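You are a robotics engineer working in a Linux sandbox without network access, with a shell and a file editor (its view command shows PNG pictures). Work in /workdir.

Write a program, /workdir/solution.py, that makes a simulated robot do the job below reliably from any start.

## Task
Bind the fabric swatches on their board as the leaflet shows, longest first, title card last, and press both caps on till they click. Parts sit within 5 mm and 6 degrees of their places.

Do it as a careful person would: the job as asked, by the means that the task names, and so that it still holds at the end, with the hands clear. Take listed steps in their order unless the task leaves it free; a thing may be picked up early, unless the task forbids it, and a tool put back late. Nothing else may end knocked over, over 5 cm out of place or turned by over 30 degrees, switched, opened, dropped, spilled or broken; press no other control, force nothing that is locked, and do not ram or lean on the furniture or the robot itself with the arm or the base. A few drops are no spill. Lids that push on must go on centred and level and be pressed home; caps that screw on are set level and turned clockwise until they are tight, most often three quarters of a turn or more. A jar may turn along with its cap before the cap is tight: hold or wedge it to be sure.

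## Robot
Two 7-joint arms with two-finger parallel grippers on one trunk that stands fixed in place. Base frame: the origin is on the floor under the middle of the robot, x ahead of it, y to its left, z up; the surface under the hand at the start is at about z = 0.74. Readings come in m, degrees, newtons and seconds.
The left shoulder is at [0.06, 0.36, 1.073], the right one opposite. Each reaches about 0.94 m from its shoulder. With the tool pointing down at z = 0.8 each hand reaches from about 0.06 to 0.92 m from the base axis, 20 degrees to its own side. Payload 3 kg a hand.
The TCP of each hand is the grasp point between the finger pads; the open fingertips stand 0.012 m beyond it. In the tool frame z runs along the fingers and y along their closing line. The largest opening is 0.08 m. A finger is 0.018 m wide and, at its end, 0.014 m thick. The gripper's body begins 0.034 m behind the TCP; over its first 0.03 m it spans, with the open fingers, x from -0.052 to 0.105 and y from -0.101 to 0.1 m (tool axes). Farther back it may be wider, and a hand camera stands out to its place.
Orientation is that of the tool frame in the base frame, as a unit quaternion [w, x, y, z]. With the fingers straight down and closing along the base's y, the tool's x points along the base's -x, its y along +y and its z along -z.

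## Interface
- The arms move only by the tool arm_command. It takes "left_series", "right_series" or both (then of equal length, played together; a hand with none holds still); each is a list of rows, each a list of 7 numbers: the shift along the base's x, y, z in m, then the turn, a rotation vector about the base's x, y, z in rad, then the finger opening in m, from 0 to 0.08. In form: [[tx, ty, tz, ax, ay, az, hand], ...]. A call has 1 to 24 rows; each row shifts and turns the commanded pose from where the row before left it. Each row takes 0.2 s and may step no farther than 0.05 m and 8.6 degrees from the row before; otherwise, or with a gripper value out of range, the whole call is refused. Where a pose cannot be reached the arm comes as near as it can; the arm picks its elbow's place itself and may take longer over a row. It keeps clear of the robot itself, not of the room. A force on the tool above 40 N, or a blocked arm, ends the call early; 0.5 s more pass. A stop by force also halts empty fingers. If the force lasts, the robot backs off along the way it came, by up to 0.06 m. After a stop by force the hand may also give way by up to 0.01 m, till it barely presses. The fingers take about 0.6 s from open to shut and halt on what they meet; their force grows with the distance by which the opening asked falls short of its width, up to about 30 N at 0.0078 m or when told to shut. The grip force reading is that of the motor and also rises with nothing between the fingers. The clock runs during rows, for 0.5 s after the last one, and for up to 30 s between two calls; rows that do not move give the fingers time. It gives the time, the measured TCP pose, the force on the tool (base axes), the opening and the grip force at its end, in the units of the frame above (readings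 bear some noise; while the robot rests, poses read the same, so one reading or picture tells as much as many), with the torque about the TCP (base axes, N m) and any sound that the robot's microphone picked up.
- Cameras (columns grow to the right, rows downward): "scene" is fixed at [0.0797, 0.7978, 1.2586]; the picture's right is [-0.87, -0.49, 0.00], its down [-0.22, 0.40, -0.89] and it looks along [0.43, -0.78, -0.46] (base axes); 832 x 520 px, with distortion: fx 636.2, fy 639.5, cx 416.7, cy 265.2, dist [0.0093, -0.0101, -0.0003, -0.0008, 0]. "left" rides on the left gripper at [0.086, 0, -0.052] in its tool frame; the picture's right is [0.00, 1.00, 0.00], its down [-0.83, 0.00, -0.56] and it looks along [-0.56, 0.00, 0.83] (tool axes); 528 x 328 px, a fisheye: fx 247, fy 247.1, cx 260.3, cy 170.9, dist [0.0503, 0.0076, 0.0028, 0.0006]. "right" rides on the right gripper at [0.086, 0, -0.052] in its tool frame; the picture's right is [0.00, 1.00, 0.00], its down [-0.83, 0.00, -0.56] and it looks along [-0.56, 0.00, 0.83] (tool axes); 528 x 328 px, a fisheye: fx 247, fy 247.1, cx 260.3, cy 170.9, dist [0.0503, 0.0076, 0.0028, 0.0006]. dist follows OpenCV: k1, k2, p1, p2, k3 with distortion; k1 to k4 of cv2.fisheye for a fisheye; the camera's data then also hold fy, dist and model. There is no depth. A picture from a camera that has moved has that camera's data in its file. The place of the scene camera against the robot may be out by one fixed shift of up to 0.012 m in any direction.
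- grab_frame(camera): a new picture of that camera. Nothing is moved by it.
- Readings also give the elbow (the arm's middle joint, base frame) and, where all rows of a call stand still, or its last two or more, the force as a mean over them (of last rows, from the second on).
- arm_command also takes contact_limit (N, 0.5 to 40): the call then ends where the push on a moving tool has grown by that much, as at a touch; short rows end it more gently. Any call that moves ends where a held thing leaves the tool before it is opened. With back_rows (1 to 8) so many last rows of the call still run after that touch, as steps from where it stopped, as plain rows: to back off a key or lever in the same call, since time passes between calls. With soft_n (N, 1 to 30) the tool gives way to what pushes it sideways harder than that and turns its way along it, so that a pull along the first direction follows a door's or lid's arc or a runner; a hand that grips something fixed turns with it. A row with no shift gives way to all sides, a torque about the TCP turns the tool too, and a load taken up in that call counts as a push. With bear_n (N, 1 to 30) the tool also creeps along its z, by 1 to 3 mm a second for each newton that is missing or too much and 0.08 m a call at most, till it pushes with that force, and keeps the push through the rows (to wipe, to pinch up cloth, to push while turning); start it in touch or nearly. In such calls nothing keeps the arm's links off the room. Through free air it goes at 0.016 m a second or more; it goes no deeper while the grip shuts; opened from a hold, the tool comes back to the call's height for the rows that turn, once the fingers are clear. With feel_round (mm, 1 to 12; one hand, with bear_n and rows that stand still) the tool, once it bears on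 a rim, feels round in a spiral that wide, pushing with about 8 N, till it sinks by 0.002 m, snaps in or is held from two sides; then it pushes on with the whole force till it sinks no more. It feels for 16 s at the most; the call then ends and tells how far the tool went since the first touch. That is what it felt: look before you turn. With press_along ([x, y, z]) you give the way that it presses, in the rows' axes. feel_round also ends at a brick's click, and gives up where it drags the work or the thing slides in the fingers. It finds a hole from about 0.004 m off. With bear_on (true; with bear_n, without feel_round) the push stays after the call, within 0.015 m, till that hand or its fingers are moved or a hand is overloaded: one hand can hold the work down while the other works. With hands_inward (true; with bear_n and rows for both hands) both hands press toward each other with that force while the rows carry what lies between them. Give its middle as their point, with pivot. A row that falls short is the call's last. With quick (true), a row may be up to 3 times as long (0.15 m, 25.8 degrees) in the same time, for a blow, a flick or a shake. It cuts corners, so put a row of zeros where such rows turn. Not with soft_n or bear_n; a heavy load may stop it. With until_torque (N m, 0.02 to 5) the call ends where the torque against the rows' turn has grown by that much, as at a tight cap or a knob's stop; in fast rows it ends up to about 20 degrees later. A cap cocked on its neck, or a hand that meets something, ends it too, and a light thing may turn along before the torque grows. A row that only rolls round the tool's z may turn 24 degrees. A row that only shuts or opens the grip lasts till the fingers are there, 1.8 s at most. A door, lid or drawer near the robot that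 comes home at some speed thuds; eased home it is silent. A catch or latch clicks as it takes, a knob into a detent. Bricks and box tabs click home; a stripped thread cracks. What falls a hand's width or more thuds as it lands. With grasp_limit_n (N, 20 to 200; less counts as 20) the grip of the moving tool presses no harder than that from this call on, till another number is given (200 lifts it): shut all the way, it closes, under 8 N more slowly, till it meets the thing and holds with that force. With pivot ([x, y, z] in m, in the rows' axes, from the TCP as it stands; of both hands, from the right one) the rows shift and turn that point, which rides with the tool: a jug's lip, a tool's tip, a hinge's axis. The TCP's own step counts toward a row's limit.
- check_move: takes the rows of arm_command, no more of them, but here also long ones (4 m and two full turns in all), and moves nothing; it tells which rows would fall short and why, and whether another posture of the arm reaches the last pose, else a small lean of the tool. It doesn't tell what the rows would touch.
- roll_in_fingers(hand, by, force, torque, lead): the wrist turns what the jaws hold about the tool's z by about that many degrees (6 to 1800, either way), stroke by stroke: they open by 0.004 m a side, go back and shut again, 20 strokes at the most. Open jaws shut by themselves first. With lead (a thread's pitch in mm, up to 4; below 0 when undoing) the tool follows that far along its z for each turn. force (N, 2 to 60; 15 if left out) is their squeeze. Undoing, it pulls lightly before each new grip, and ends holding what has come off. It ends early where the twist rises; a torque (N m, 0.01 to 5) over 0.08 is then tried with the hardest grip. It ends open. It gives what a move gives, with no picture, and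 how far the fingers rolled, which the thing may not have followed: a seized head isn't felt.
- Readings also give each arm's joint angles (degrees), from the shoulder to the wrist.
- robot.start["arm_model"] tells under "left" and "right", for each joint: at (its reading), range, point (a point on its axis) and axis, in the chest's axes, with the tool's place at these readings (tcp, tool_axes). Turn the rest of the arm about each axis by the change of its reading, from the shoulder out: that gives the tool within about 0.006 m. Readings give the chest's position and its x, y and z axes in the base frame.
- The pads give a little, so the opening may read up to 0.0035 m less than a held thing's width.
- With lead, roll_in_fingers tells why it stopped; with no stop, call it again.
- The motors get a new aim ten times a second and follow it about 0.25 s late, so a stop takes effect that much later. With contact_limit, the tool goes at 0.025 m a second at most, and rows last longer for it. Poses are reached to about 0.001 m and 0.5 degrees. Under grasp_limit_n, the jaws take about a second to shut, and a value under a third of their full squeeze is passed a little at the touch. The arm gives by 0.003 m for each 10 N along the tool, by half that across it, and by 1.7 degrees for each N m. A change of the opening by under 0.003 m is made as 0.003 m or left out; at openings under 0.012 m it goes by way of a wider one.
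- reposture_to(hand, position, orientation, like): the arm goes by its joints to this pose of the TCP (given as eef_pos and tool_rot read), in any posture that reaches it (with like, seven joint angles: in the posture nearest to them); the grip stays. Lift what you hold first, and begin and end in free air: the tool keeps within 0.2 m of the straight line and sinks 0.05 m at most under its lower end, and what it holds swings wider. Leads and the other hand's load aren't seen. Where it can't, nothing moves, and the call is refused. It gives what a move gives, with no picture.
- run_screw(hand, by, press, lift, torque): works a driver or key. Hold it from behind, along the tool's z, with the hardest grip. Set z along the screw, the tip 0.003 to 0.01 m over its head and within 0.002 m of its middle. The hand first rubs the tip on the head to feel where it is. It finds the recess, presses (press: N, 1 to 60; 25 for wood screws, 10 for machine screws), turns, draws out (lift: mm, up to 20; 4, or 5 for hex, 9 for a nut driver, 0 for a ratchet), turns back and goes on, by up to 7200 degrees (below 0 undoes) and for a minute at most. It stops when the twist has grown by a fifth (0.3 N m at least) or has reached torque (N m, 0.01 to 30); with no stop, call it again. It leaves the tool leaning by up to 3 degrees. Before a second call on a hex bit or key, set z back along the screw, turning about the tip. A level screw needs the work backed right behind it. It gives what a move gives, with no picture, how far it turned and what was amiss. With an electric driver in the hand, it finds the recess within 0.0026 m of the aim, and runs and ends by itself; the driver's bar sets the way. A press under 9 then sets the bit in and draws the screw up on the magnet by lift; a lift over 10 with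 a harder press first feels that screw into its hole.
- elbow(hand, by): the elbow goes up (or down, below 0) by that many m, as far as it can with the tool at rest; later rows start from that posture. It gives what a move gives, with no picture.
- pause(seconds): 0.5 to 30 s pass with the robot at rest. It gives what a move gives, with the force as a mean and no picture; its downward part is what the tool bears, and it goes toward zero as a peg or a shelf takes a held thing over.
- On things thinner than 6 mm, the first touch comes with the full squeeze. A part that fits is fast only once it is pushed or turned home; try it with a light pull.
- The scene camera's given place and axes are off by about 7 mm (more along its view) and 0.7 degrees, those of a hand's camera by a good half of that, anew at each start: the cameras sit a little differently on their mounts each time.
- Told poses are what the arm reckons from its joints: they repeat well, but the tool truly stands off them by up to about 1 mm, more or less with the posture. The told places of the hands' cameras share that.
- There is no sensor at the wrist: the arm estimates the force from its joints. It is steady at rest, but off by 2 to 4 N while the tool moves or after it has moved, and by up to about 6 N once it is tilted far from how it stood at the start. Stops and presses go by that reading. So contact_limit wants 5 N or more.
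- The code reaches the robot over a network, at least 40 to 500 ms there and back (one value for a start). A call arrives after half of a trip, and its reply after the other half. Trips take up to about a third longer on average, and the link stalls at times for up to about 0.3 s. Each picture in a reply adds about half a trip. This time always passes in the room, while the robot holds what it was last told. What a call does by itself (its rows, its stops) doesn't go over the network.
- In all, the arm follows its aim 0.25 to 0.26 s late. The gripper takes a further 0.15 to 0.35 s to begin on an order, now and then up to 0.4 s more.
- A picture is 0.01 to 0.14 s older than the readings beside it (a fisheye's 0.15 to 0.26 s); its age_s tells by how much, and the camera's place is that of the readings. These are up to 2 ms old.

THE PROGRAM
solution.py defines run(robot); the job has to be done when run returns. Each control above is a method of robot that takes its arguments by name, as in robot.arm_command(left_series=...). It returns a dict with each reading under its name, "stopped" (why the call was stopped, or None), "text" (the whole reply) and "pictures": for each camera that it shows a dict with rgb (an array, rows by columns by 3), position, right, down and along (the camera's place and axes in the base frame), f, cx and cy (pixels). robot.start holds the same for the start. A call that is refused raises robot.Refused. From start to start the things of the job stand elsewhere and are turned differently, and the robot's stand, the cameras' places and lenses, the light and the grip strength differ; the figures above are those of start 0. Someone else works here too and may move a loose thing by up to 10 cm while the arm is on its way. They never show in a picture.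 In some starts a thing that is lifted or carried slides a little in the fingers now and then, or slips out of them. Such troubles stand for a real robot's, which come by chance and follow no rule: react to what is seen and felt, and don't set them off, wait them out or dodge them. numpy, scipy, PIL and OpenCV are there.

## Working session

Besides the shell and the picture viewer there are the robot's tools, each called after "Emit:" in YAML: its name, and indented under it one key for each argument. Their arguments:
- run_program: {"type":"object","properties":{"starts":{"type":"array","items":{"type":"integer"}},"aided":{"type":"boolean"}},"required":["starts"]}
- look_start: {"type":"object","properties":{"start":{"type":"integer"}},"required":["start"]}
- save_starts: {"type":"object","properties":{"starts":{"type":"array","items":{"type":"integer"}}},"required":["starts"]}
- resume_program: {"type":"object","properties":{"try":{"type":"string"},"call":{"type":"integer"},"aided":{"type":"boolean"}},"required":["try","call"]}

Start 0 reads:
t: 0.0
left_eef_pos: [0.5581, 0.1006, 1.0067]
left_tool_rot: [0.0, 0.0, 1.0, 0.0]
left_wrist_force: [0.0, 0.0, 0.0]
left_torque: [0.0, 0.0, 0.0]
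left_opening: 0.08
left_finger_force: 0.1
left_joint angles: [21.3, 6.3, 6.4, 120.5, -0.9, 53.1, 28.2]
left_elbow: [0.1649, 0.309, 1.378]
right_eef_pos: [0.4587, -0.32, 0.9919]
right_tool_rot: [0.0, 0.001, 1.0, 0.0]
right_wrist_force: [0.0, 0.0, 0.0]
right_torque: [0.0, 0.0, 0.0]
right_opening: 0.08
right_finger_force: 0.0
right_joint angles: [1.1, -19.2, 4.8, 151.8, 2.1, 47.4, 4.2]
right_elbow: [0.034, -0.354, 1.3981]
chest position: [-0.0001, -0.0, 1.073]
chest axes: [[1.0, -0.0002, 0.0], [0.0002, 1.0, 0.0], [0.0, 0.0, 1.0]]
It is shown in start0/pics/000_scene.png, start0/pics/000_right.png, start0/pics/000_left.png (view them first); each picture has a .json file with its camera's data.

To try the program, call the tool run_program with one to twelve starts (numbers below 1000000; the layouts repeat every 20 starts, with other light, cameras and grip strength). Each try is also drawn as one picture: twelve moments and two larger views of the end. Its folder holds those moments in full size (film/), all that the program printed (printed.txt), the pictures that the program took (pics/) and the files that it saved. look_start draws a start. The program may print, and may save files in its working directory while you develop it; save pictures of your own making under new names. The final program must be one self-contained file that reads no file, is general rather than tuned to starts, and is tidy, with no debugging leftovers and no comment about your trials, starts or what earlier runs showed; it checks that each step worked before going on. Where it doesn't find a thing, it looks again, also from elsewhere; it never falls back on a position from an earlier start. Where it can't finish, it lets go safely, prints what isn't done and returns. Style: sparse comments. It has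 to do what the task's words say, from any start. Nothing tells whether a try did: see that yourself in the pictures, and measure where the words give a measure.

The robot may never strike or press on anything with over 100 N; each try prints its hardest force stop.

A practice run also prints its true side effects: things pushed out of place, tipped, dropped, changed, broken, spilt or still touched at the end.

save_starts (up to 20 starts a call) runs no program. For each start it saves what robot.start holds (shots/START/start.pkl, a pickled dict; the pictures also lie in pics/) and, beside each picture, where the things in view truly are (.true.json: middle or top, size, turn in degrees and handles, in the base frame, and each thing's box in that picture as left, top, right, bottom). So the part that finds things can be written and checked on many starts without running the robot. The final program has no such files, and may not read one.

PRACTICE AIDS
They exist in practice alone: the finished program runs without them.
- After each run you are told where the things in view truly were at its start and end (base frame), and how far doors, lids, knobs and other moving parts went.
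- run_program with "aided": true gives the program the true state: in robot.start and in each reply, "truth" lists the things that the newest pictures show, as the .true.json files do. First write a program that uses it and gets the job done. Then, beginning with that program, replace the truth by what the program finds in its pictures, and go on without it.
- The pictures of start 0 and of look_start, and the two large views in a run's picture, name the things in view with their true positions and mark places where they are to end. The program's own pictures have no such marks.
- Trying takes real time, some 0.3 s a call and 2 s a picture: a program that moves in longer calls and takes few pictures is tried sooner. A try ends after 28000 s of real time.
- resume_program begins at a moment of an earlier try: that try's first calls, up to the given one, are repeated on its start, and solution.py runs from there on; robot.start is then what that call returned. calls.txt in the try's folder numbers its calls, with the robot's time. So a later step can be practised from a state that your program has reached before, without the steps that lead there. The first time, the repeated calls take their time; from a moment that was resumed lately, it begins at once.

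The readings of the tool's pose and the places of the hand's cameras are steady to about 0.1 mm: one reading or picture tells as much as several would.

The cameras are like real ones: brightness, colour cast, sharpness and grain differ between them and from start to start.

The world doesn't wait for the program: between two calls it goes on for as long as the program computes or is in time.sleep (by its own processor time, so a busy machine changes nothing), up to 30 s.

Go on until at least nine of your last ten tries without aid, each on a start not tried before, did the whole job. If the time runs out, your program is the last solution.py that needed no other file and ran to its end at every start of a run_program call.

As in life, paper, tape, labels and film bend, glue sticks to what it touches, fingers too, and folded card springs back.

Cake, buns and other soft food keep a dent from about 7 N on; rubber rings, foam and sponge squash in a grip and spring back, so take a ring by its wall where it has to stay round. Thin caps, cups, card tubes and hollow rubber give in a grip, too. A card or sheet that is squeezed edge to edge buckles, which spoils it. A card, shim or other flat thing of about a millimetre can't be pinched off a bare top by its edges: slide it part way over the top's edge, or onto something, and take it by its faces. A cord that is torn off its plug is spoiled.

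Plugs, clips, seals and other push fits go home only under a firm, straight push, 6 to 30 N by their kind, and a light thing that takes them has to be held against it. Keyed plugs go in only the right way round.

```bash
cd /workdir; ls -laR . | head -50; cat start0/pics/*.json; nproc; free -g; python3 -c "import cv2, scipy, numpy; print(cv2.__version__, scipy.__version__, numpy.__version__)"
```

```text
.:
total 16
drwxr-xr-x  4 agent agent 4096 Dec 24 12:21 .
drwxr-xr-x 22 root  root  4096 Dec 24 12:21 ..
drwxr-xr-x  2 agent agent 4096 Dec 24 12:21 pics
drwxr-xr-x  3 agent agent 4096 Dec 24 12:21 start0

./pics:
total 8
drwxr-xr-x 2 agent agent 4096 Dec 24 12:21 .
drwxr-xr-x 4 agent agent 4096 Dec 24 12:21 ..

./start0:
total 12
drwxr-xr-x 3 agent agent 4096 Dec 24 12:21 .
drwxr-xr-x 4 agent agent 4096 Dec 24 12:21 ..
drwxr-xr-x 2 agent agent 4096 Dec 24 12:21 pics

./start0/pics:
total 1060
drwxr-xr-x 2 agent agent   4096 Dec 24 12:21 .
drwxr-xr-x 3 agent agent   4096 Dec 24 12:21 ..
-rw-r--r-- 1 agent agent    271 Jan  1  1970 000_left.json
-rw-r--r-- 1 agent agent 255692 Jan  1  1970 000_left.png
-rw-r--r-- 1 agent agent    267 Jan  1  1970 000_right.json
-rw-r--r-- 1 agent agent 235816 Jan  1  1970 000_right.png
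-rw-r--r-- 1 agent agent    279 Jan  1  1970 000_scene.json
-rw-r--r-- 1 agent agent 567277 Jan  1  1970 000_scene.png
{"position": [0.472, 0.0997, 1.0586], "right": [-0.0014, 1.0, -0.0011], "down": [0.8265, 0.0019, 0.5629], "along": [0.5629, -0.0001, -0.8265], "f": 247.0, "cx": 260.3, "cy": 170.9, "fy": 247.1, "dist": [0.0503, 0.0076, 0.0028, 0.0006], "model": "fisheye", "age_s": 0.183}{"position": [0.3714, -0.3202, 1.0447], "right": [0.0004, 1.0, -0.0009], "down": [0.827, 0.0002, 0.562], "along": [0.562, -0.001, -0.8271], "f": 247.0, "cx": 260.3, "cy": 170.9, "fy": 247.1, "dist": [0.0503, 0.0076, 0.0028, 0.0006], "model": "fisheye", "age_s": 0.22}{"position": [0.0797, 0.7978, 1.2586], "right": [-0.8728, -0.4881, 0.0], "down": [-0.2239, 0.4003, -0.8886], "along": [0.4337, -0.7756, -0.4587], "f": 636.2, "cx": 416.7, "cy": 265.2, "fy": 639.5, "dist": [0.0093, -0.0101, -0.0003, -0.0008, 0], "model": "radial", "age_s": 0.016}2
               total        used        free      shared  buff/cache   available
Mem:               3           0           3           0           0           3
Swap:              0           0           0
4.12.0 1.16.1 2.3.5
```

View /workdir/start0/pics/000_scene.png

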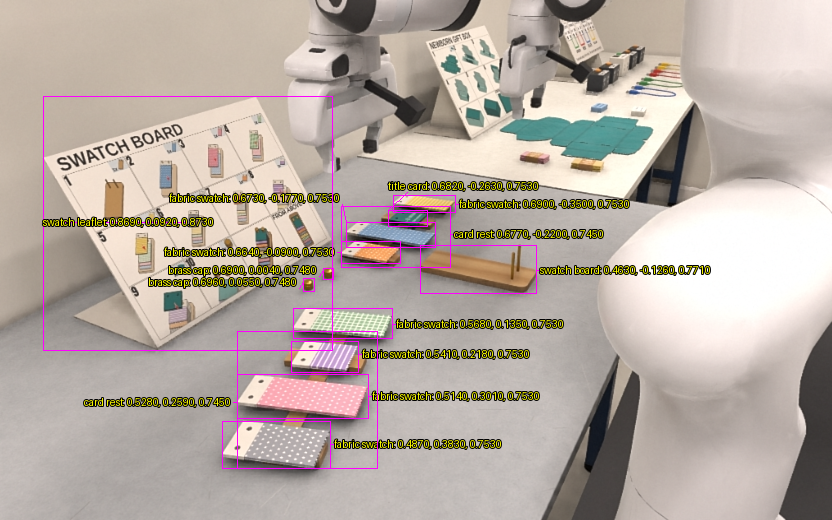

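View /workdir/start0/pics/000_right.png

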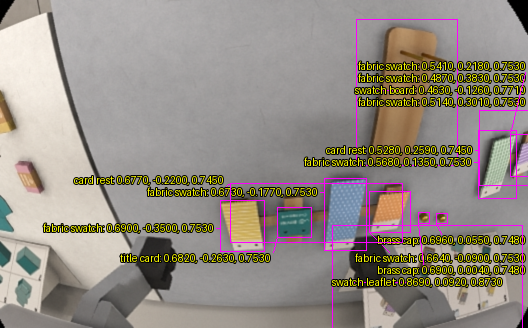

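View /workdir/start0/pics/000_left.png

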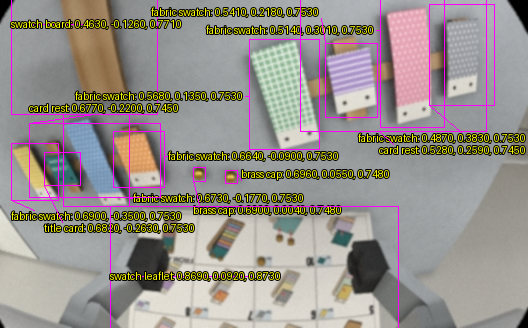

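Emit:
save_starts:
  starts: [0,1,2,3,4,5,6,7,8,9,10,11,12,13,14,15,16,17,18,19]

```text
shots/0: start.pkl, pics/000_scene.true.json, pics/000_right.true.json, pics/000_left.true.json
shots/1: start.pkl, pics/000_scene.true.json, pics/000_right.true.json, pics/000_left.true.json
shots/2: start.pkl, pics/000_scene.true.json, pics/000_right.true.json, pics/000_left.true.json
shots/3: start.pkl, pics/000_scene.true.json, pics/000_right.true.json, pics/000_left.true.json
shots/4: start.pkl, pics/000_scene.true.json, pics/000_right.true.json, pics/000_left.true.json
shots/5: start.pkl, pics/000_scene.true.json, pics/000_right.true.json, pics/000_left.true.json
shots/6: start.pkl, pics/000_scene.true.json, pics/000_right.true.json, pics/000_left.true.json
shots/7: start.pkl, pics/000_scene.true.json, pics/000_right.true.json, pics/000_left.true.json
shots/8: start.pkl, pics/000_scene.true.json, pics/000_right.true.json, pics/000_left.true.json
shots/9: start.pkl, pics/000_scene.true.json, pics/000_right.true.json, pics/000_left.true.json
shots/10: start.pkl, pics/000_scene.true.json, pics/000_right.true.json, pics/000_left.true.json
shots/11: start.pkl, pics/000_scene.true.json, pics/000_right.true.json, pics/000_left.true.json
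shots/12: start.pkl, pics/000_scene.true.json, pics/000_right.true.json, pics/000_left.true.json
shots/13: start.pkl, pics/000_scene.true.json, pics/000_right.true.json, pics/000_left.true.json
shots/14: start.pkl, pics/000_scene.true.json, pics/000_right.true.json, pics/000_left.true.json
shots/15: start.pkl, pics/000_scene.true.json, pics/000_right.true.json, pics/000_left.true.json
shots/16: start.pkl, pics/000_scene.true.json, pics/000_right.true.json, pics/000_left.true.json
shots/17: start.pkl, pics/000_scene.true.json, pics/000_right.true.json, pics/000_left.true.json
shots/18: start.pkl, pics/000_scene.true.json, pics/000_right.true.json, pics/000_left.true.json
shots/19: start.pkl, pics/000_scene.true.json, pics/000_right.true.json, pics/000_left.true.json
```

```bash
cd /workdir; ls shots/0 shots/0/pics; cat shots/0/pics/000_scene.true.json; echo; python3 -c "
import pickle
d=pickle.load(open('shots/0/start.pkl','rb'))
for k,v in d.items():
    if k=='pictures':
        for c,p in v.items(): print(c,{a:(b if a!='rgb' else b.shape) for a,b in p.items()})
    else: print(k,':',v)
"
```

```text
shots/0:
pics
start.pkl

shots/0/pics:
000_left.json
000_left.png
000_left.true.json
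000_right.json
000_right.png
000_right.true.json
000_scene.json
000_scene.png
000_scene.true.json
{"time_s": 0.0, "things": [{"name": "swatch board", "centre": [0.463, -0.126, 0.771], "size": [0.072, 0.195, 0.062], "yaw": 93.0, "tilt": 0, "foot_top_z": [0.74, 0.802], "box": [420, 245, 536, 293]}, {"name": "fabric swatch", "centre": [0.673, -0.177, 0.753], "size": [0.056, 0.168, 0.005], "yaw": -84.0, "tilt": 0, "foot_top_z": [0.751, 0.756], "box": [346, 222, 435, 247]}, {"name": "fabric swatch", "centre": [0.514, 0.301, 0.753], "size": [0.056, 0.153, 0.005], "yaw": -72.0, "tilt": 0, "foot_top_z": [0.751, 0.756], "box": [237, 374, 368, 418]}, {"name": "fabric swatch", "centre": [0.568, 0.135, 0.753], "size": [0.056, 0.138, 0.005], "yaw": -72.0, "tilt": 0, "foot_top_z": [0.751, 0.756], "box": [293, 308, 392, 338]}, {"name": "fabric swatch", "centre": [0.69, -0.35, 0.753], "size": [0.056, 0.123, 0.005], "yaw": -84.0, "tilt": 0, "foot_top_z": [0.751, 0.756], "box": [393, 195, 455, 212]}, {"name": "fabric swatch", "centre": [0.487, 0.383, 0.753], "size": [0.056, 0.108, 0.005], "yaw": -72.0, "tilt": 0, "foot_top_z": [0.751, 0.756], "box": [222, 421, 330, 468]}, {"name": "fabric swatch", "centre": [0.664, -0.09, 0.753], "size": [0.056, 0.093, 0.005], "yaw": -84.0, "tilt": 0, "foot_top_z": [0.751, 0.756], "box": [341, 241, 400, 263]}, {"name": "fabric swatch", "centre": [0.541, 0.218, 0.753], "size": [0.056, 0.078, 0.005], "yaw": -72.0, "tilt": 0, "foot_top_z": [0.751, 0.756], "box": [291, 341, 358, 372]}, {"name": "title card", "centre": [0.682, -0.263, 0.753], "size": [0.056, 0.063, 0.005], "yaw": -84.0, "tilt": 0, "foot_top_z": [0.751, 0.756], "box": [388, 210, 427, 226]}, {"name": "brass cap", "centre": [0.696, 0.055, 0.748], "size": [0.017, 0.017, 0.016], "yaw": -76.0, "tilt":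 0, "foot_top_z": [0.74, 0.756], "box": [303, 278, 314, 291]}, {"name": "brass cap", "centre": [0.69, 0.004, 0.748], "size": [0.017, 0.017, 0.016], "yaw": -61.0, "tilt": 0, "foot_top_z": [0.74, 0.756], "box": [323, 268, 333, 279]}, {"name": "card rest", "centre": [0.528, 0.259, 0.745], "size": [0.3, 0.11, 0.011], "yaw": -72.0, "tilt": 0, "foot_top_z": [0.74, 0.751], "box": [237, 331, 377, 468]}, {"name": "card rest", "centre": [0.677, -0.22, 0.745], "size": [0.3, 0.11, 0.011], "yaw": -84.0, "tilt": 0, "foot_top_z": [0.74, 0.751], "box": [341, 206, 450, 267]}, {"name": "swatch leaflet", "centre": [0.869, 0.092, 0.873], "size": [0.42, 0.193, 0.265], "yaw": -91.0, "tilt": 0, "foot_top_z": [0.74, 1.005], "box": [43, 96, 332, 350]}]}
stopped : None
text : t: 0.0
left_eef_pos: [0.5581, 0.1006, 1.0067]
left_tool_rot: [0.0, 0.0, 1.0, 0.0]
left_wrist_force: [0.0, 0.0, 0.0]
left_torque: [0.0, 0.0, 0.0]
left_opening: 0.08
left_finger_force: 0.1
left_joint angles: [21.3, 6.3, 6.4, 120.5, -0.9, 53.1, 28.2]
left_elbow: [0.1649, 0.309, 1.378]
right_eef_pos: [0.4587, -0.32, 0.9919]
right_tool_rot: [0.0, 0.001, 1.0, 0.0]
right_wrist_force: [0.0, 0.0, 0.0]
right_torque: [0.0, 0.0, 0.0]
right_opening: 0.08
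right_finger_force: 0.0
right_joint angles: [1.1, -19.2, 4.8, 151.8, 2.1, 47.4, 4.2]
right_elbow: [0.034, -0.354, 1.3981]
chest position: [-0.0001, -0.0, 1.073]
chest axes: [[1.0, -0.0002, 0.0], [0.0002, 1.0, 0.0], [0.0, 0.0, 1.0]]
t : 0.0
left_eef_pos : [0.5581, 0.1006, 1.0067]
left_tool_rot : [0.0, 0.0, 1.0, 0.0]
left_wrist_force : [0.0, 0.0, 0.0]
left_torque : [0.0, 0.0, 0.0]
left_opening : 0.08
left_finger_force : 0.1
left_joint angles : [21.3, 6.3, 6.4, 120.5, -0.9, 53.1, 28.2]
left_elbow : [0.1649, 0.309, 1.378]
right_eef_pos : [0.4587, -0.32, 0.9919]
right_tool_rot : [0.0, 0.001, 1.0, 0.0]
right_wrist_force : [0.0, 0.0, 0.0]
right_torque : [0.0, 0.0, 0.0]
right_opening : 0.08
right_finger_force : 0.0
right_joint angles : [1.1, -19.2, 4.8, 151.8, 2.1, 47.4, 4.2]
right_elbow : [0.034, -0.354, 1.3981]
chest position : [-0.0001, -0.0, 1.073]
chest axes : [[1.0, -0.0002, 0.0], [0.0002, 1.0, 0.0], [0.0, 0.0, 1.0]]
scene {'position': array([0.0797, 0.7978, 1.2586]), 'right': array([-0.8728, -0.4881,  0.    ]), 'down': array([-0.2239,  0.4003, -0.8886]), 'along': array([ 0.4337, -0.7756, -0.4587]), 'f': 636.2, 'cx': 416.7, 'cy': 265.2, 'fy': 639.5, 'dist': array([ 0.0093, -0.0101, -0.0003, -0.0008,  0.    ]), 'model': 'radial', 'age_s': 0.016, 'rgb': (520, 832, 3)}
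right {'position': array([ 0.3714, -0.3202,  1.0447]), 'right': array([ 4.e-04,  1.e+00, -9.e-04]), 'down': array([8.27e-01, 2.00e-04, 5.62e-01]), 'along': array([ 0.562 , -0.001 , -0.8271]), 'f': 247.0, 'cx': 260.3, 'cy': 170.9, 'fy': 247.1, 'dist': array([0.0503, 0.0076, 0.0028, 0.0006]), 'model': 'fisheye', 'age_s': 0.22, 'rgb': (328, 528, 3)}
left {'position': array([0.472 , 0.0997, 1.0586]), 'right': array([-0.0014,  1.    , -0.0011]), 'down': array([0.8265, 0.0019, 0.5629]), 'along': array([ 5.629e-01, -1.000e-04, -8.265e-01]), 'f': 247.0, 'cx': 260.3, 'cy': 170.9, 'fy': 247.1, 'dist': array([0.0503, 0.0076, 0.0028, 0.0006]), 'model': 'fisheye', 'age_s': 0.183, 'rgb': (328, 528, 3)}
arm_model : {'left': {'at': [21.26, 6.33, 6.36, 120.55, -0.88, 53.15, 28.15], 'range': [[-164.0, 164.0], [-99.0, 99.0], [-164.0, 164.0], [6.0, 174.0], [-164.0, 164.0], [-33.0, 179.0], [-209.0, 119.0]], 'point': [[0.06, 0.36, 0.0], [0.06, 0.36, 0.0], [0.0925, 0.3474, 0.3141], [0.1651, 0.3093, 0.305], [0.4804, 0.1423, 0.1408], [0.4804, 0.1423, 0.1408], [0.5581, 0.1009, 0.0338]], 'axis': [[0.0, 0.0, -1.0], [0.3625, 0.932, 0.0], [-0.1028, 0.04, -0.9939], [0.463, 0.8863, -0.0122], [-0.7059, 0.377, 0.5996], [0.4712, 0.882, 0.0001], [-0.0003, 0.0, 1.0]], 'slides': [False, False, False, False, False, False, False], 'tcp': [0.5581, 0.1009, -0.0662], 'tool_axes': [[-1.0, -0.0008, -0.0003], [-0.0007, 1.0, 0.0], [0.0003, 0.0, -1.0]]}, 'right': {'at': [1.06, -19.19, 4.78, 151.76, 2.15, 47.41, 4.19], 'range': [[-164.0, 164.0], [-99.0, 99.0], [-164.0, 164.0], [6.0, 174.0], [-164.0, 164.0], [-33.0, 179.0], [-209.0, 119.0]], 'point': [[0.06, -0.36, 0.0], [0.06, -0.36, 0.0], [-0.0438, -0.3619, 0.2984], [0.0337, -0.3536, 0.3255], [0.371, -0.3262, 0.1261], [0.371, -0.3262, 0.1261], [0.4587, -0.3198, 0.0191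]], 'axis': [[0.0, 0.0, 1.0], [-0.0186, 0.9998, 0.0], [-0.3286, -0.0061, 0.9445], [-0.0972, 0.9949, -0.0274], [0.7339, 0.053, -0.6772], [-0.0719, 0.9974, 0.0002], [-0.0006, 0.0002, -1.0]], 'slides': [False, False, False, False, False, False, False], 'tcp': [0.4586, -0.3198, -0.0809], 'tool_axes': [[-1.0, 0.0011, 0.0006], [0.0011, 1.0, 0.0002], [-0.0006, 0.0002, -1.0]]}}
```

View /workdir/shots/0/pics/000_scene.png

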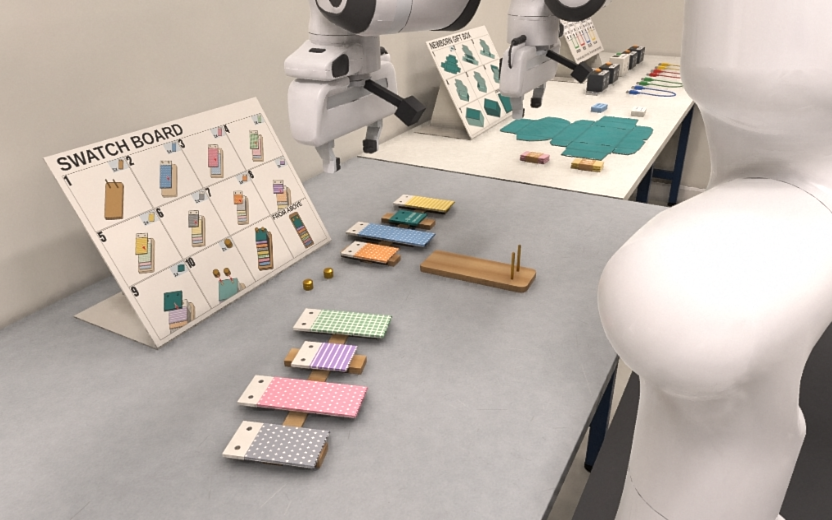

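```bash
cd /workdir; python3 -c "
import json,pickle
for s in range(20):
    d=pickle.load(open(f'shots/{s}/start.pkl','rb'))
    print('---',s,d['left_eef_pos'],d['right_eef_pos'],d['chest position'],d['pictures']['scene']['position'])
    seen={}
    for c in ['scene','left','right']:
        for t in json.load(open(f'shots/{s}/pics/000_{c}.true.json'))['things']:
            seen[(t['name'],tuple(t['centre']))]=t
    for t in seen.values(): print('  ',t['name'],t['centre'],t['size'],t['yaw'],t['foot_top_z'])
" | head -130
python3 -c "
from PIL import Image
for k in range(2):
  W=Image.new('RGB',(624*3,390*4))
  for i in range(12):
    s=k*12+i
    if s>19: break
    W.paste(Image.open(f'/workdir/shots/{s}/pics/000_scene.png').resize((624,390)),(624*(i%3),390*(i//3)))
  W.save(f'/workdir/pics/m{k}.png')
"
```

```text
--- 0 [0.5581, 0.1006, 1.0067] [0.4587, -0.32, 0.9919] [-0.0001, -0.0, 1.073] [0.0797 0.7978 1.2586]
   swatch board [0.463, -0.126, 0.771] [0.072, 0.195, 0.062] 93.0 [0.74, 0.802]
   fabric swatch [0.673, -0.177, 0.753] [0.056, 0.168, 0.005] -84.0 [0.751, 0.756]
   fabric swatch [0.514, 0.301, 0.753] [0.056, 0.153, 0.005] -72.0 [0.751, 0.756]
   fabric swatch [0.568, 0.135, 0.753] [0.056, 0.138, 0.005] -72.0 [0.751, 0.756]
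   fabric swatch [0.69, -0.35, 0.753] [0.056, 0.123, 0.005] -84.0 [0.751, 0.756]
   fabric swatch [0.487, 0.383, 0.753] [0.056, 0.108, 0.005] -72.0 [0.751, 0.756]
   fabric swatch [0.664, -0.09, 0.753] [0.056, 0.093, 0.005] -84.0 [0.751, 0.756]
   fabric swatch [0.541, 0.218, 0.753] [0.056, 0.078, 0.005] -72.0 [0.751, 0.756]
   title card [0.682, -0.263, 0.753] [0.056, 0.063, 0.005] -84.0 [0.751, 0.756]
   brass cap [0.696, 0.055, 0.748] [0.017, 0.017, 0.016] -76.0 [0.74, 0.756]
   brass cap [0.69, 0.004, 0.748] [0.017, 0.017, 0.016] -61.0 [0.74, 0.756]
   card rest [0.528, 0.259, 0.745] [0.3, 0.11, 0.011] -72.0 [0.74, 0.751]
   card rest [0.677, -0.22, 0.745] [0.3, 0.11, 0.011] -84.0 [0.74, 0.751]
   swatch leaflet [0.869, 0.092, 0.873] [0.42, 0.193, 0.265] -91.0 [0.74, 1.005]
--- 1 [0.5591, 0.1086, 1.0789] [0.4424, -0.3085, 0.985] [0.0, 0.0001, 1.0731] [0.209  0.6394 1.4285]
   swatch board [0.677, 0.0, 0.771] [0.072, 0.195, 0.062] -90.0 [0.74, 0.802]
   fabric swatch [0.58, -0.214, 0.753] [0.056, 0.168, 0.005] -79.0 [0.751, 0.756]
   fabric swatch [0.591, 0.302, 0.753] [0.056, 0.153, 0.005] -102.0 [0.751, 0.756]
   fabric swatch [0.554, 0.132, 0.753] [0.056, 0.138, 0.005] -102.0 [0.751, 0.756]
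   fabric swatch [0.614, -0.384, 0.753] [0.056, 0.123, 0.005] -79.0 [0.751, 0.756]
   fabric swatch [0.609, 0.387, 0.753] [0.056, 0.108, 0.005] -102.0 [0.751, 0.756]
   fabric swatch [0.563, -0.128, 0.753] [0.056, 0.093, 0.005] -79.0 [0.751, 0.756]
   fabric swatch [0.572, 0.217, 0.753] [0.056, 0.078, 0.005] -102.0 [0.751, 0.756]
   title card [0.597, -0.299, 0.753] [0.056, 0.063, 0.005] -79.0 [0.751, 0.756]
   brass cap [0.514, -0.043, 0.748] [0.017, 0.017, 0.016] -96.0 [0.74, 0.756]
   brass cap [0.537, -0.001, 0.748] [0.017, 0.017, 0.016] -144.0 [0.74, 0.756]
   card rest [0.589, -0.256, 0.745] [0.3, 0.11, 0.011] -79.0 [0.74, 0.751]
   card rest [0.582, 0.26, 0.745] [0.3, 0.11, 0.011] -102.0 [0.74, 0.751]
--- 2 [0.5714, 0.2371, 0.9972] [0.5083, -0.2621, 1.0767] [0.0001, 0.0, 1.0733] [0.3394 0.86   1.413 ]
   swatch board [0.631, 0.067, 0.771] [0.072, 0.195, 0.062] -88.0 [0.74, 0.802]
   fabric swatch [0.658, -0.126, 0.753] [0.056, 0.168, 0.005] -90.0 [0.751, 0.756]
   fabric swatch [0.535, 0.415, 0.753] [0.056, 0.153, 0.005] -101.0 [0.751, 0.756]
   fabric swatch [0.502, 0.245, 0.753] [0.056, 0.138, 0.005] -101.0 [0.751, 0.756]
   fabric swatch [0.657, -0.3, 0.753] [0.056, 0.123, 0.005] -90.0 [0.751, 0.756]
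   fabric swatch [0.552, 0.501, 0.753] [0.056, 0.108, 0.005] -101.0 [0.751, 0.756]
   fabric swatch [0.659, -0.039, 0.753] [0.056, 0.093, 0.005] -90.0 [0.751, 0.756]
   fabric swatch [0.519, 0.33, 0.753] [0.056, 0.078, 0.005] -101.0 [0.751, 0.756]
   title card [0.658, -0.213, 0.753] [0.056, 0.063, 0.005] -90.0 [0.751, 0.756]
   brass cap [0.502, 0.096, 0.748] [0.017, 0.017, 0.016] -57.0 [0.74, 0.756]
   brass cap [0.471, -0.175, 0.748] [0.017, 0.017, 0.016] -2.0 [0.74, 0.756]
   card rest [0.527, 0.373, 0.745] [0.3, 0.11, 0.011] -101.0 [0.74, 0.751]
   swatch leaflet [0.905, 0.212, 0.873] [0.42, 0.193, 0.265] -87.0 [0.74, 1.005]
   card rest [0.658, -0.17, 0.745] [0.3, 0.11, 0.011] -90.0 [0.74, 0.751]
--- 3 [0.4054, 0.0609, 1.0795] [0.474, -0.2569, 1.025] [0.0, -0.0, 1.073] [0.3733 0.6542 1.4805]
   swatch board [0.624, -0.007, 0.771] [0.072, 0.195, 0.062] -76.0 [0.74, 0.802]
   fabric swatch [0.636, -0.214, 0.753] [0.056, 0.168, 0.005] -89.0 [0.751, 0.756]
   fabric swatch [0.605, 0.275, 0.753] [0.056, 0.153, 0.005] -96.0 [0.751, 0.756]
   fabric swatch [0.586, 0.102, 0.753] [0.056, 0.138, 0.005] -96.0 [0.751, 0.756]
   fabric swatch [0.64, -0.388, 0.753] [0.056, 0.123, 0.005] -89.0 [0.751, 0.756]
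   fabric swatch [0.614, 0.362, 0.753] [0.056, 0.108, 0.005] -96.0 [0.751, 0.756]
   fabric swatch [0.634, -0.127, 0.753] [0.056, 0.093, 0.005] -89.0 [0.751, 0.756]
   fabric swatch [0.595, 0.189, 0.753] [0.056, 0.078, 0.005] -96.0 [0.751, 0.756]
   title card [0.638, -0.301, 0.753] [0.056, 0.063, 0.005] -89.0 [0.751, 0.756]
   brass cap [0.436, 0.235, 0.748] [0.017, 0.017, 0.016] -121.0 [0.74, 0.756]
   brass cap [0.494, -0.28, 0.748] [0.017, 0.017, 0.016] 31.0 [0.74, 0.756]
   card rest [0.637, -0.258, 0.745] [0.3, 0.11, 0.011] -89.0 [0.74, 0.751]
   card rest [0.6, 0.232, 0.745] [0.3, 0.11, 0.011] -96.0 [0.74, 0.751]
--- 4 [0.5663, 0.2634, 1.0454] [0.4931, -0.2138, 1.074] [-0.0001, -0.0, 1.0728] [0.2226 0.8603 1.0942]
   swatch board [0.615, 0.049, 0.771] [0.072, 0.195, 0.062] -87.0 [0.74, 0.802]
   fabric swatch [0.721, -0.126, 0.753] [0.056, 0.168, 0.005] -91.0 [0.751, 0.756]
   fabric swatch [0.705, 0.37, 0.753] [0.056, 0.153, 0.005] -84.0 [0.751, 0.756]
   fabric swatch [0.721, 0.197, 0.753] [0.056, 0.138, 0.005] -84.0 [0.751, 0.756]
   fabric swatch [0.719, -0.3, 0.753] [0.056, 0.123, 0.005] -91.0 [0.751, 0.756]
   fabric swatch [0.696, 0.457, 0.753] [0.056, 0.108, 0.005] -84.0 [0.751, 0.756]
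   fabric swatch [0.722, -0.039, 0.753] [0.056, 0.093, 0.005] -91.0 [0.751, 0.756]
   fabric swatch [0.713, 0.283, 0.753] [0.056, 0.078, 0.005] -84.0 [0.751, 0.756]
   title card [0.72, -0.213, 0.753] [0.056, 0.063, 0.005] -91.0 [0.751, 0.756]
   brass cap [0.528, -0.079, 0.748] [0.017, 0.017, 0.016] 5.0 [0.74, 0.756]
   brass cap [0.476, -0.036, 0.748] [0.017, 0.017, 0.016] -89.0 [0.74, 0.756]
   card rest [0.709, 0.327, 0.745] [0.3, 0.11, 0.011] -84.0 [0.74, 0.751]
   card rest [0.721, -0.17, 0.745] [0.3, 0.11, 0.011] -91.0 [0.74, 0.751]
--- 5 [0.6365, 0.1924, 1.0369] [0.5413, -0.3113, 1.0534] [0.0001, 0.0, 1.0732] [0.0631 0.6736 1.0809]
   swatch board [0.657, 0.012, 0.771] [0.072, 0.195, 0.062] -91.0 [0.74, 0.802]
   fabric swatch [0.657, -0.194, 0.753] [0.056, 0.168, 0.005] -85.0 [0.751, 0.756]
   fabric swatch [0.699, 0.298, 0.753] [0.056, 0.153, 0.005] -91.0 [0.751, 0.756]
   fabric swatch [0.694, 0.124, 0.753] [0.056, 0.138, 0.005] -91.0 [0.751, 0.756]
   fabric swatch [0.674, -0.367, 0.753] [0.056, 0.123, 0.005] -85.0 [0.751, 0.756]
   fabric swatch [0.701, 0.385, 0.753] [0.056, 0.108, 0.005] -91.0 [0.751, 0.756]
   fabric swatch [0.649, -0.107, 0.753] [0.056, 0.093, 0.005] -85.0 [0.751, 0.756]
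   fabric swatch [0.697, 0.211, 0.753] [0.056, 0.078, 0.005] -91.0 [0.751, 0.756]
   title card [0.665, -0.281, 0.753] [0.056, 0.063, 0.005] -85.0 [0.751, 0.756]
   brass cap [0.562, 0.25, 0.748] [0.017, 0.017, 0.016] -3.0 [0.74, 0.756]
   brass cap [0.504, -0.073, 0.748] [0.017, 0.017, 0.016] -156.0 [0.74, 0.756]
   card rest [0.698, 0.255, 0.745] [0.3, 0.11, 0.011] -91.0 [0.74, 0.751]
   card rest [0.661, -0.237, 0.745] [0.3, 0.11, 0.011] -85.0 [0.74, 0.751]
--- 6 [0.5408, 0.2272, 1.0334] [0.5718, -0.3388, 1.0696] [0.0, 0.0, 1.0731] [0.3122 0.805  1.2554]
   swatch board [0.598, 0.021, 0.771] [0.072, 0.195, 0.062] -82.0 [0.74, 0.802]
   fabric swatch [0.601, -0.223, 0.753] [0.056, 0.168, 0.005] -81.0 [0.751, 0.756]
   fabric swatch [0.645, 0.295, 0.753] [0.056, 0.153, 0.005] -93.0 [0.751, 0.756]
   fabric swatch [0.636, 0.121, 0.753] [0.056, 0.138, 0.005] -93.0 [0.751, 0.756]
   fabric swatch [0.629, -0.395, 0.753] [0.056, 0.123, 0.005] -81.0 [0.751, 0.756]
   fabric swatch [0.65, 0.382, 0.753] [0.056, 0.108, 0.005] -93.0 [0.751, 0.756]
   fabric swatch [0.587, -0.137, 0.753] [0.056, 0.093, 0.005] -81.0 [0.751, 0.756]
   fabric swatch [0.641, 0.208, 0.753] [0.056, 0.078, 0.005] -93.0 [0.751, 0.756]
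   title card [0.615, -0.309, 0.753] [0.056, 0.063, 0.005] -81.0 [0.751, 0.756]
   brass cap [0.475, -0.059, 0.748] [0.017, 0.017, 0.016] -105.0 [0.74, 0.756]
   brass cap [0.46, 0.12, 0.748] [0.017, 0.017, 0.016] -145.0 [0.74, 0.756]
   card rest [0.643, 0.252, 0.745] [0.3, 0.11, 0.011] -93.0 [0.74, 0.751]
   card rest [0.608, -0.266, 0.745] [0.3, 0.11, 0.011] -81.0 [0.74, 0.751]
   swatch leaflet [0.843, 0.098, 0.873] [0.42, 0.193, 0.265] -89.0 [0.74, 1.005]
--- 7 [0.6252, 0.193, 1.0402] [0.6357, -0.2681, 0.9779] [-0.0, 0.0001, 1.073] [0.1459 0.64   1.4689]
   swatch board [0.625, 0.07, 0.771] [0.072, 0.195, 0.062] -93.0 [0.74, 0.802]
   fabric swatch [0.656, -0.175, 0.753] [0.056, 0.168, 0.005] -80.0 [0.751, 0.756]
   fabric swatch [0.644, 0.35, 0.753] [0.056, 0.153, 0.005] -103.0 [0.751, 0.756]
   fabric swatch [0.603, 0.181, 0.753] [0.056, 0.138, 0.005] -103.0 [0.751, 0.756]
   fabric swatch [0.686, -0.346, 0.753] [0.056, 0.123, 0.005] -80.0 [0.751, 0.756]
   fabric swatch [0.664, 0.435, 0.753] [0.056, 0.108, 0.005] -103.0 [0.751, 0.756]
   fabric swatch [0.641, -0.089, 0.753] [0.056, 0.093, 0.005] -80.0 [0.751, 0.756]
   fabric swatch [0.624, 0.265, 0.753] [0.056, 0.078, 0.005] -103.0 [0.751, 0.756]
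   title card [0.671, -0.261, 0.753] [0.056, 0.063, 0.005] -80.0 [0.751, 0.756]
   brass cap [0.42, -0.003, 0.748] [0.017, 0.017, 0.016] -173.0 [0.74, 0.756]
   brass cap [0.611, 0.001, 0.748] [0.017, 0.017, 0.016] 154.0 [0.74, 0.756]
   card rest [0.663, -0.218, 0.745] [0.3, 0.11, 0.011] -80.0 [0.74, 0.751]
   card rest [0.634, 0.308, 0.745] [0.3, 0.11, 0.011] -103.0 [0.74, 0.751]
   swatch leaflet [0.88, 0.083, 0.873] [0.42, 0.193, 0.265] -96.0 [0.74, 1.005]
--- 8 [0.5406, 0.2393, 1.083] [0.5635, -0.2533, 0.9769] [-0.0001, -0.0001, 1.0731] [0.4321 0.2254 1.8055]
   swatch board [0.676, 0.111, 0.771] [0.072, 0.195, 0.062] -97.0 [0.74, 0.802]
   fabric swatch [0.634, -0.122, 0.753] [0.056, 0.168, 0.005] -84.0 [0.751, 0.756]
   fabric swatch [0.714, 0.429, 0.753] [0.056, 0.153, 0.005] -74.0 [0.751, 0.756]
   fabric swatch [0.763, 0.262, 0.753] [0.056, 0.138, 0.005] -74.0 [0.751, 0.756]
   fabric swatch [0.654, -0.295, 0.753] [0.056, 0.123, 0.005] -84.0 [0.751, 0.756]
   fabric swatch [0.69, 0.512, 0.753] [0.056, 0.108, 0.005] -74.0 [0.751, 0.756]
   fabric swatch [0.625, -0.035, 0.753] [0.056, 0.093, 0.005] -84.0 [0.751, 0.756]
   fabric swatch [0.739, 0.345, 0.753] [0.056, 0.078, 0.005] -74.0 [0.751, 0.756]
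   title card [0.644, -0.208, 0.753] [0.056, 0.063, 0.005] -84.0 [0.751, 0.756]
   brass cap [0.515, 0.123, 0.748] [0.017, 0.017, 0.016] 83.0 [0.74, 0.756]
   brass cap [0.794, -0.123, 0.748] [0.017, 0.017, 0.016] -140.0 [0.74, 0.756]
   card rest [0.639, -0.165, 0.745] [0.3, 0.11, 0.011] -84.0 [0.74, 0.751]
   card rest [0.727, 0.387, 0.745] [0.3, 0.11, 0.011] -74.0 [0.74, 0.751]Exception ignored on flushing sys.stdout:
BrokenPipeError: [Errno 32] Broken pipe
```

View /workdir/pics/m0.png

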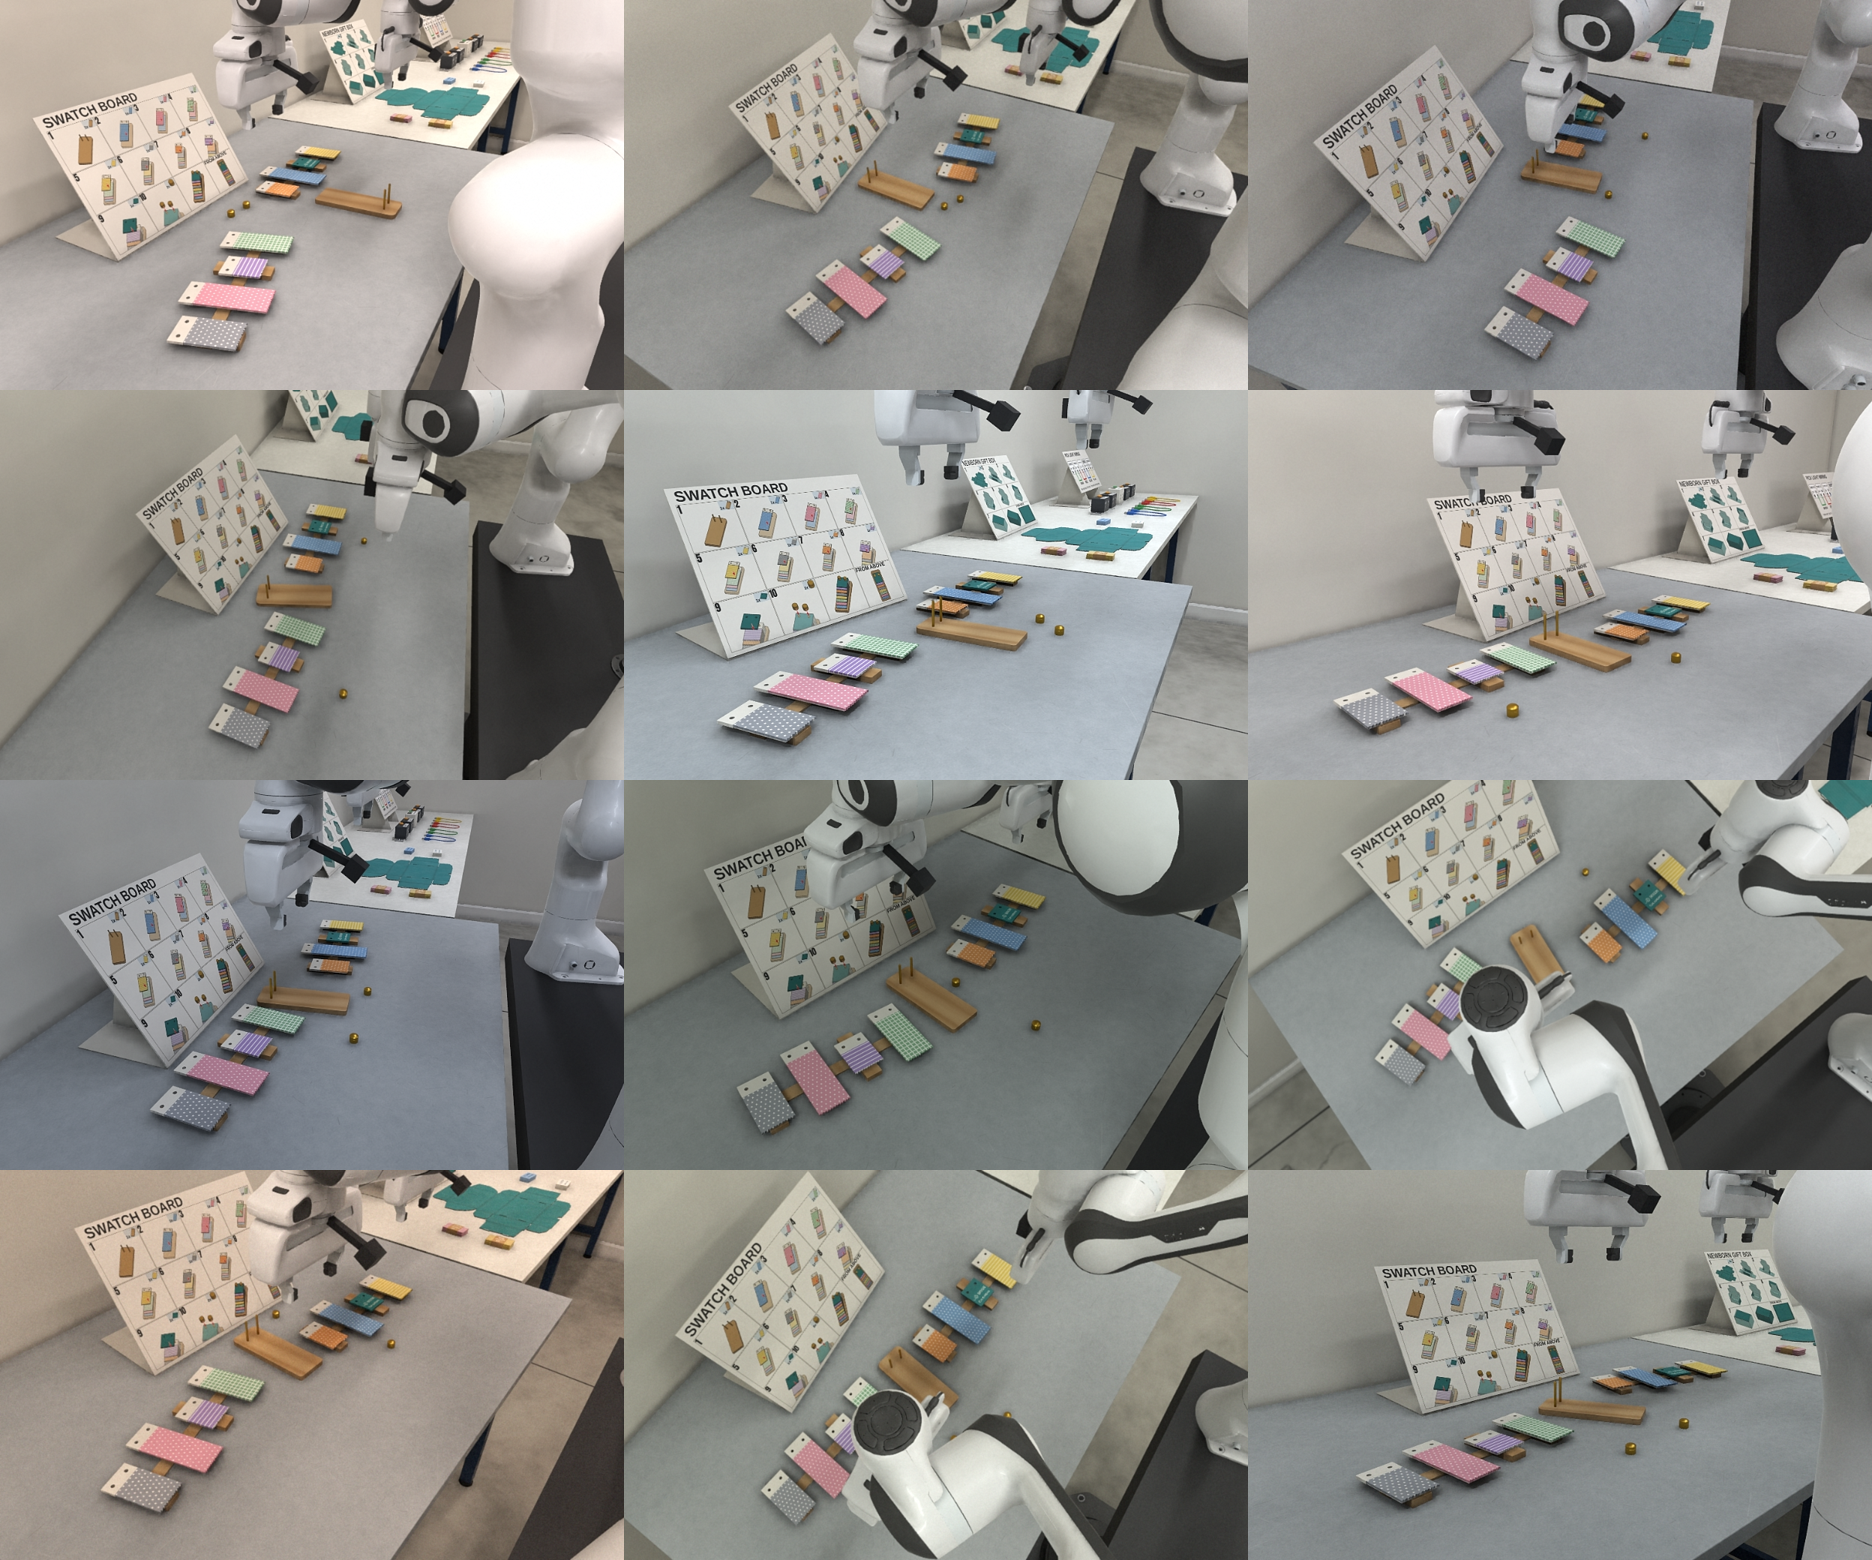

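```bash
cd /workdir; python3 -c "
import json,pickle
for s in range(20):
    d=pickle.load(open(f'shots/{s}/start.pkl','rb'))
    seen={}
    for c in ['scene','left','right']:
        for t in json.load(open(f'shots/{s}/pics/000_{c}.true.json'))['things']:
            seen[(t['name'],tuple(t['centre']))]=t
    o=f'{s}: '
    for n in ['swatch board','card rest','brass cap','swatch leaflet']:
      for t in seen.values():
        if t['name']==n: o+=f\"{n.split()[1]} {t['centre'][0]:.3f},{t['centre'][1]:.3f}\"+(f\",{t['yaw']:.0f}\" if n!='brass cap' else '')+' | '
    print(o, len(seen), d['pictures']['left']['f'], d['pictures']['left']['rgb'].shape)
"
python3 -c "
from PIL import Image
im=Image.open('/workdir/shots/4/pics/000_scene.png').crop((40,100,620,480)).resize((1740,1140),Image.LANCZOS).save('/workdir/pics/a.png')
"
```

```text
0: board 0.463,-0.126,93 | rest 0.528,0.259,-72 | rest 0.677,-0.220,-84 | cap 0.696,0.055 | cap 0.690,0.004 | leaflet 0.869,0.092,-91 |  14 247.0 (328, 528, 3)
1: board 0.677,0.000,-90 | rest 0.589,-0.256,-79 | rest 0.582,0.260,-102 | cap 0.514,-0.043 | cap 0.537,-0.001 |  13 247.0 (328, 528, 3)
2: board 0.631,0.067,-88 | rest 0.527,0.373,-101 | rest 0.658,-0.170,-90 | cap 0.502,0.096 | cap 0.471,-0.175 | leaflet 0.905,0.212,-87 |  14 247.0 (328, 528, 3)
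3: board 0.624,-0.007,-76 | rest 0.637,-0.258,-89 | rest 0.600,0.232,-96 | cap 0.436,0.235 | cap 0.494,-0.280 |  13 247.0 (328, 528, 3)
4: board 0.615,0.049,-87 | rest 0.709,0.327,-84 | rest 0.721,-0.170,-91 | cap 0.528,-0.079 | cap 0.476,-0.036 |  13 247.0 (328, 528, 3)
5: board 0.657,0.012,-91 | rest 0.698,0.255,-91 | rest 0.661,-0.237,-85 | cap 0.562,0.250 | cap 0.504,-0.073 |  13 247.0 (328, 528, 3)
6: board 0.598,0.021,-82 | rest 0.643,0.252,-93 | rest 0.608,-0.266,-81 | cap 0.475,-0.059 | cap 0.460,0.120 | leaflet 0.843,0.098,-89 |  14 247.0 (328, 528, 3)
7: board 0.625,0.070,-93 | rest 0.663,-0.218,-80 | rest 0.634,0.308,-103 | cap 0.420,-0.003 | cap 0.611,0.001 | leaflet 0.880,0.083,-96 |  14 247.0 (328, 528, 3)
8: board 0.676,0.111,-97 | rest 0.639,-0.165,-84 | rest 0.727,0.387,-74 | cap 0.515,0.123 | cap 0.794,-0.123 |  13 247.0 (328, 528, 3)
9: board 0.718,0.018,-91 | rest 0.671,-0.211,-89 | rest 0.685,0.285,-74 | cap 0.812,-0.086 | cap 0.542,-0.152 |  13 247.0 (328, 528, 3)
10: board 0.688,-0.037,-98 | rest 0.700,-0.267,-93 | rest 0.751,0.194,-96 | cap 0.544,0.028 | cap 0.474,-0.083 |  13 247.0 (328, 528, 3)
11: board 0.637,0.100,-58 | rest 0.606,0.378,-81 | rest 0.707,-0.180,-101 | cap 0.467,0.180 | cap 0.480,0.027 |  13 247.0 (328, 528, 3)
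12: board 0.737,0.052,85 | rest 0.724,-0.174,-90 | rest 0.695,0.287,-101 | cap 0.520,0.287 | cap 0.606,-0.048 | leaflet 0.959,0.053,-92 |  14 247.0 (328, 528, 3)
13: board 0.499,0.040,-89 | rest 0.742,0.225,-94 | rest 0.713,-0.176,-72 | cap 0.611,0.222 | cap 0.517,-0.141 |  13 247.0 (328, 528, 3)
14: board 0.591,0.006,-74 | rest 0.675,0.266,-90 | rest 0.675,-0.246,-90 | cap 0.557,0.192 | cap 0.495,-0.421 | leaflet 0.930,0.011,-102 |  14 247.0 (328, 528, 3)
15: board 0.694,0.103,95 | rest 0.621,-0.139,-77 | rest 0.804,0.348,-87 | cap 0.536,0.116 | cap 0.554,0.161 |  13 247.0 (328, 528, 3)
16: board 0.715,0.006,-90 | rest 0.610,0.235,-71 | rest 0.613,-0.243,-81 | cap 0.560,-0.040 | cap 0.772,-0.108 |  13 247.0 (328, 528, 3)
17: board 0.661,-0.006,-86 | rest 0.678,0.262,-94 | rest 0.634,-0.259,-75 | cap 0.560,0.331 | cap 0.525,-0.009 |  13 247.0 (328, 528, 3)
18: board 0.693,-0.036,-69 | rest 0.666,0.232,-87 | rest 0.712,-0.284,-101 | cap 0.520,-0.151 | cap 0.514,-0.075 |  13 247.0 (328, 528, 3)
19: board 0.665,0.140,-99 | rest 0.678,0.372,-89 | rest 0.740,-0.157,-77 | cap 0.819,0.089 | cap 0.543,-0.013 |  13 247.0 (328, 528, 3)
```

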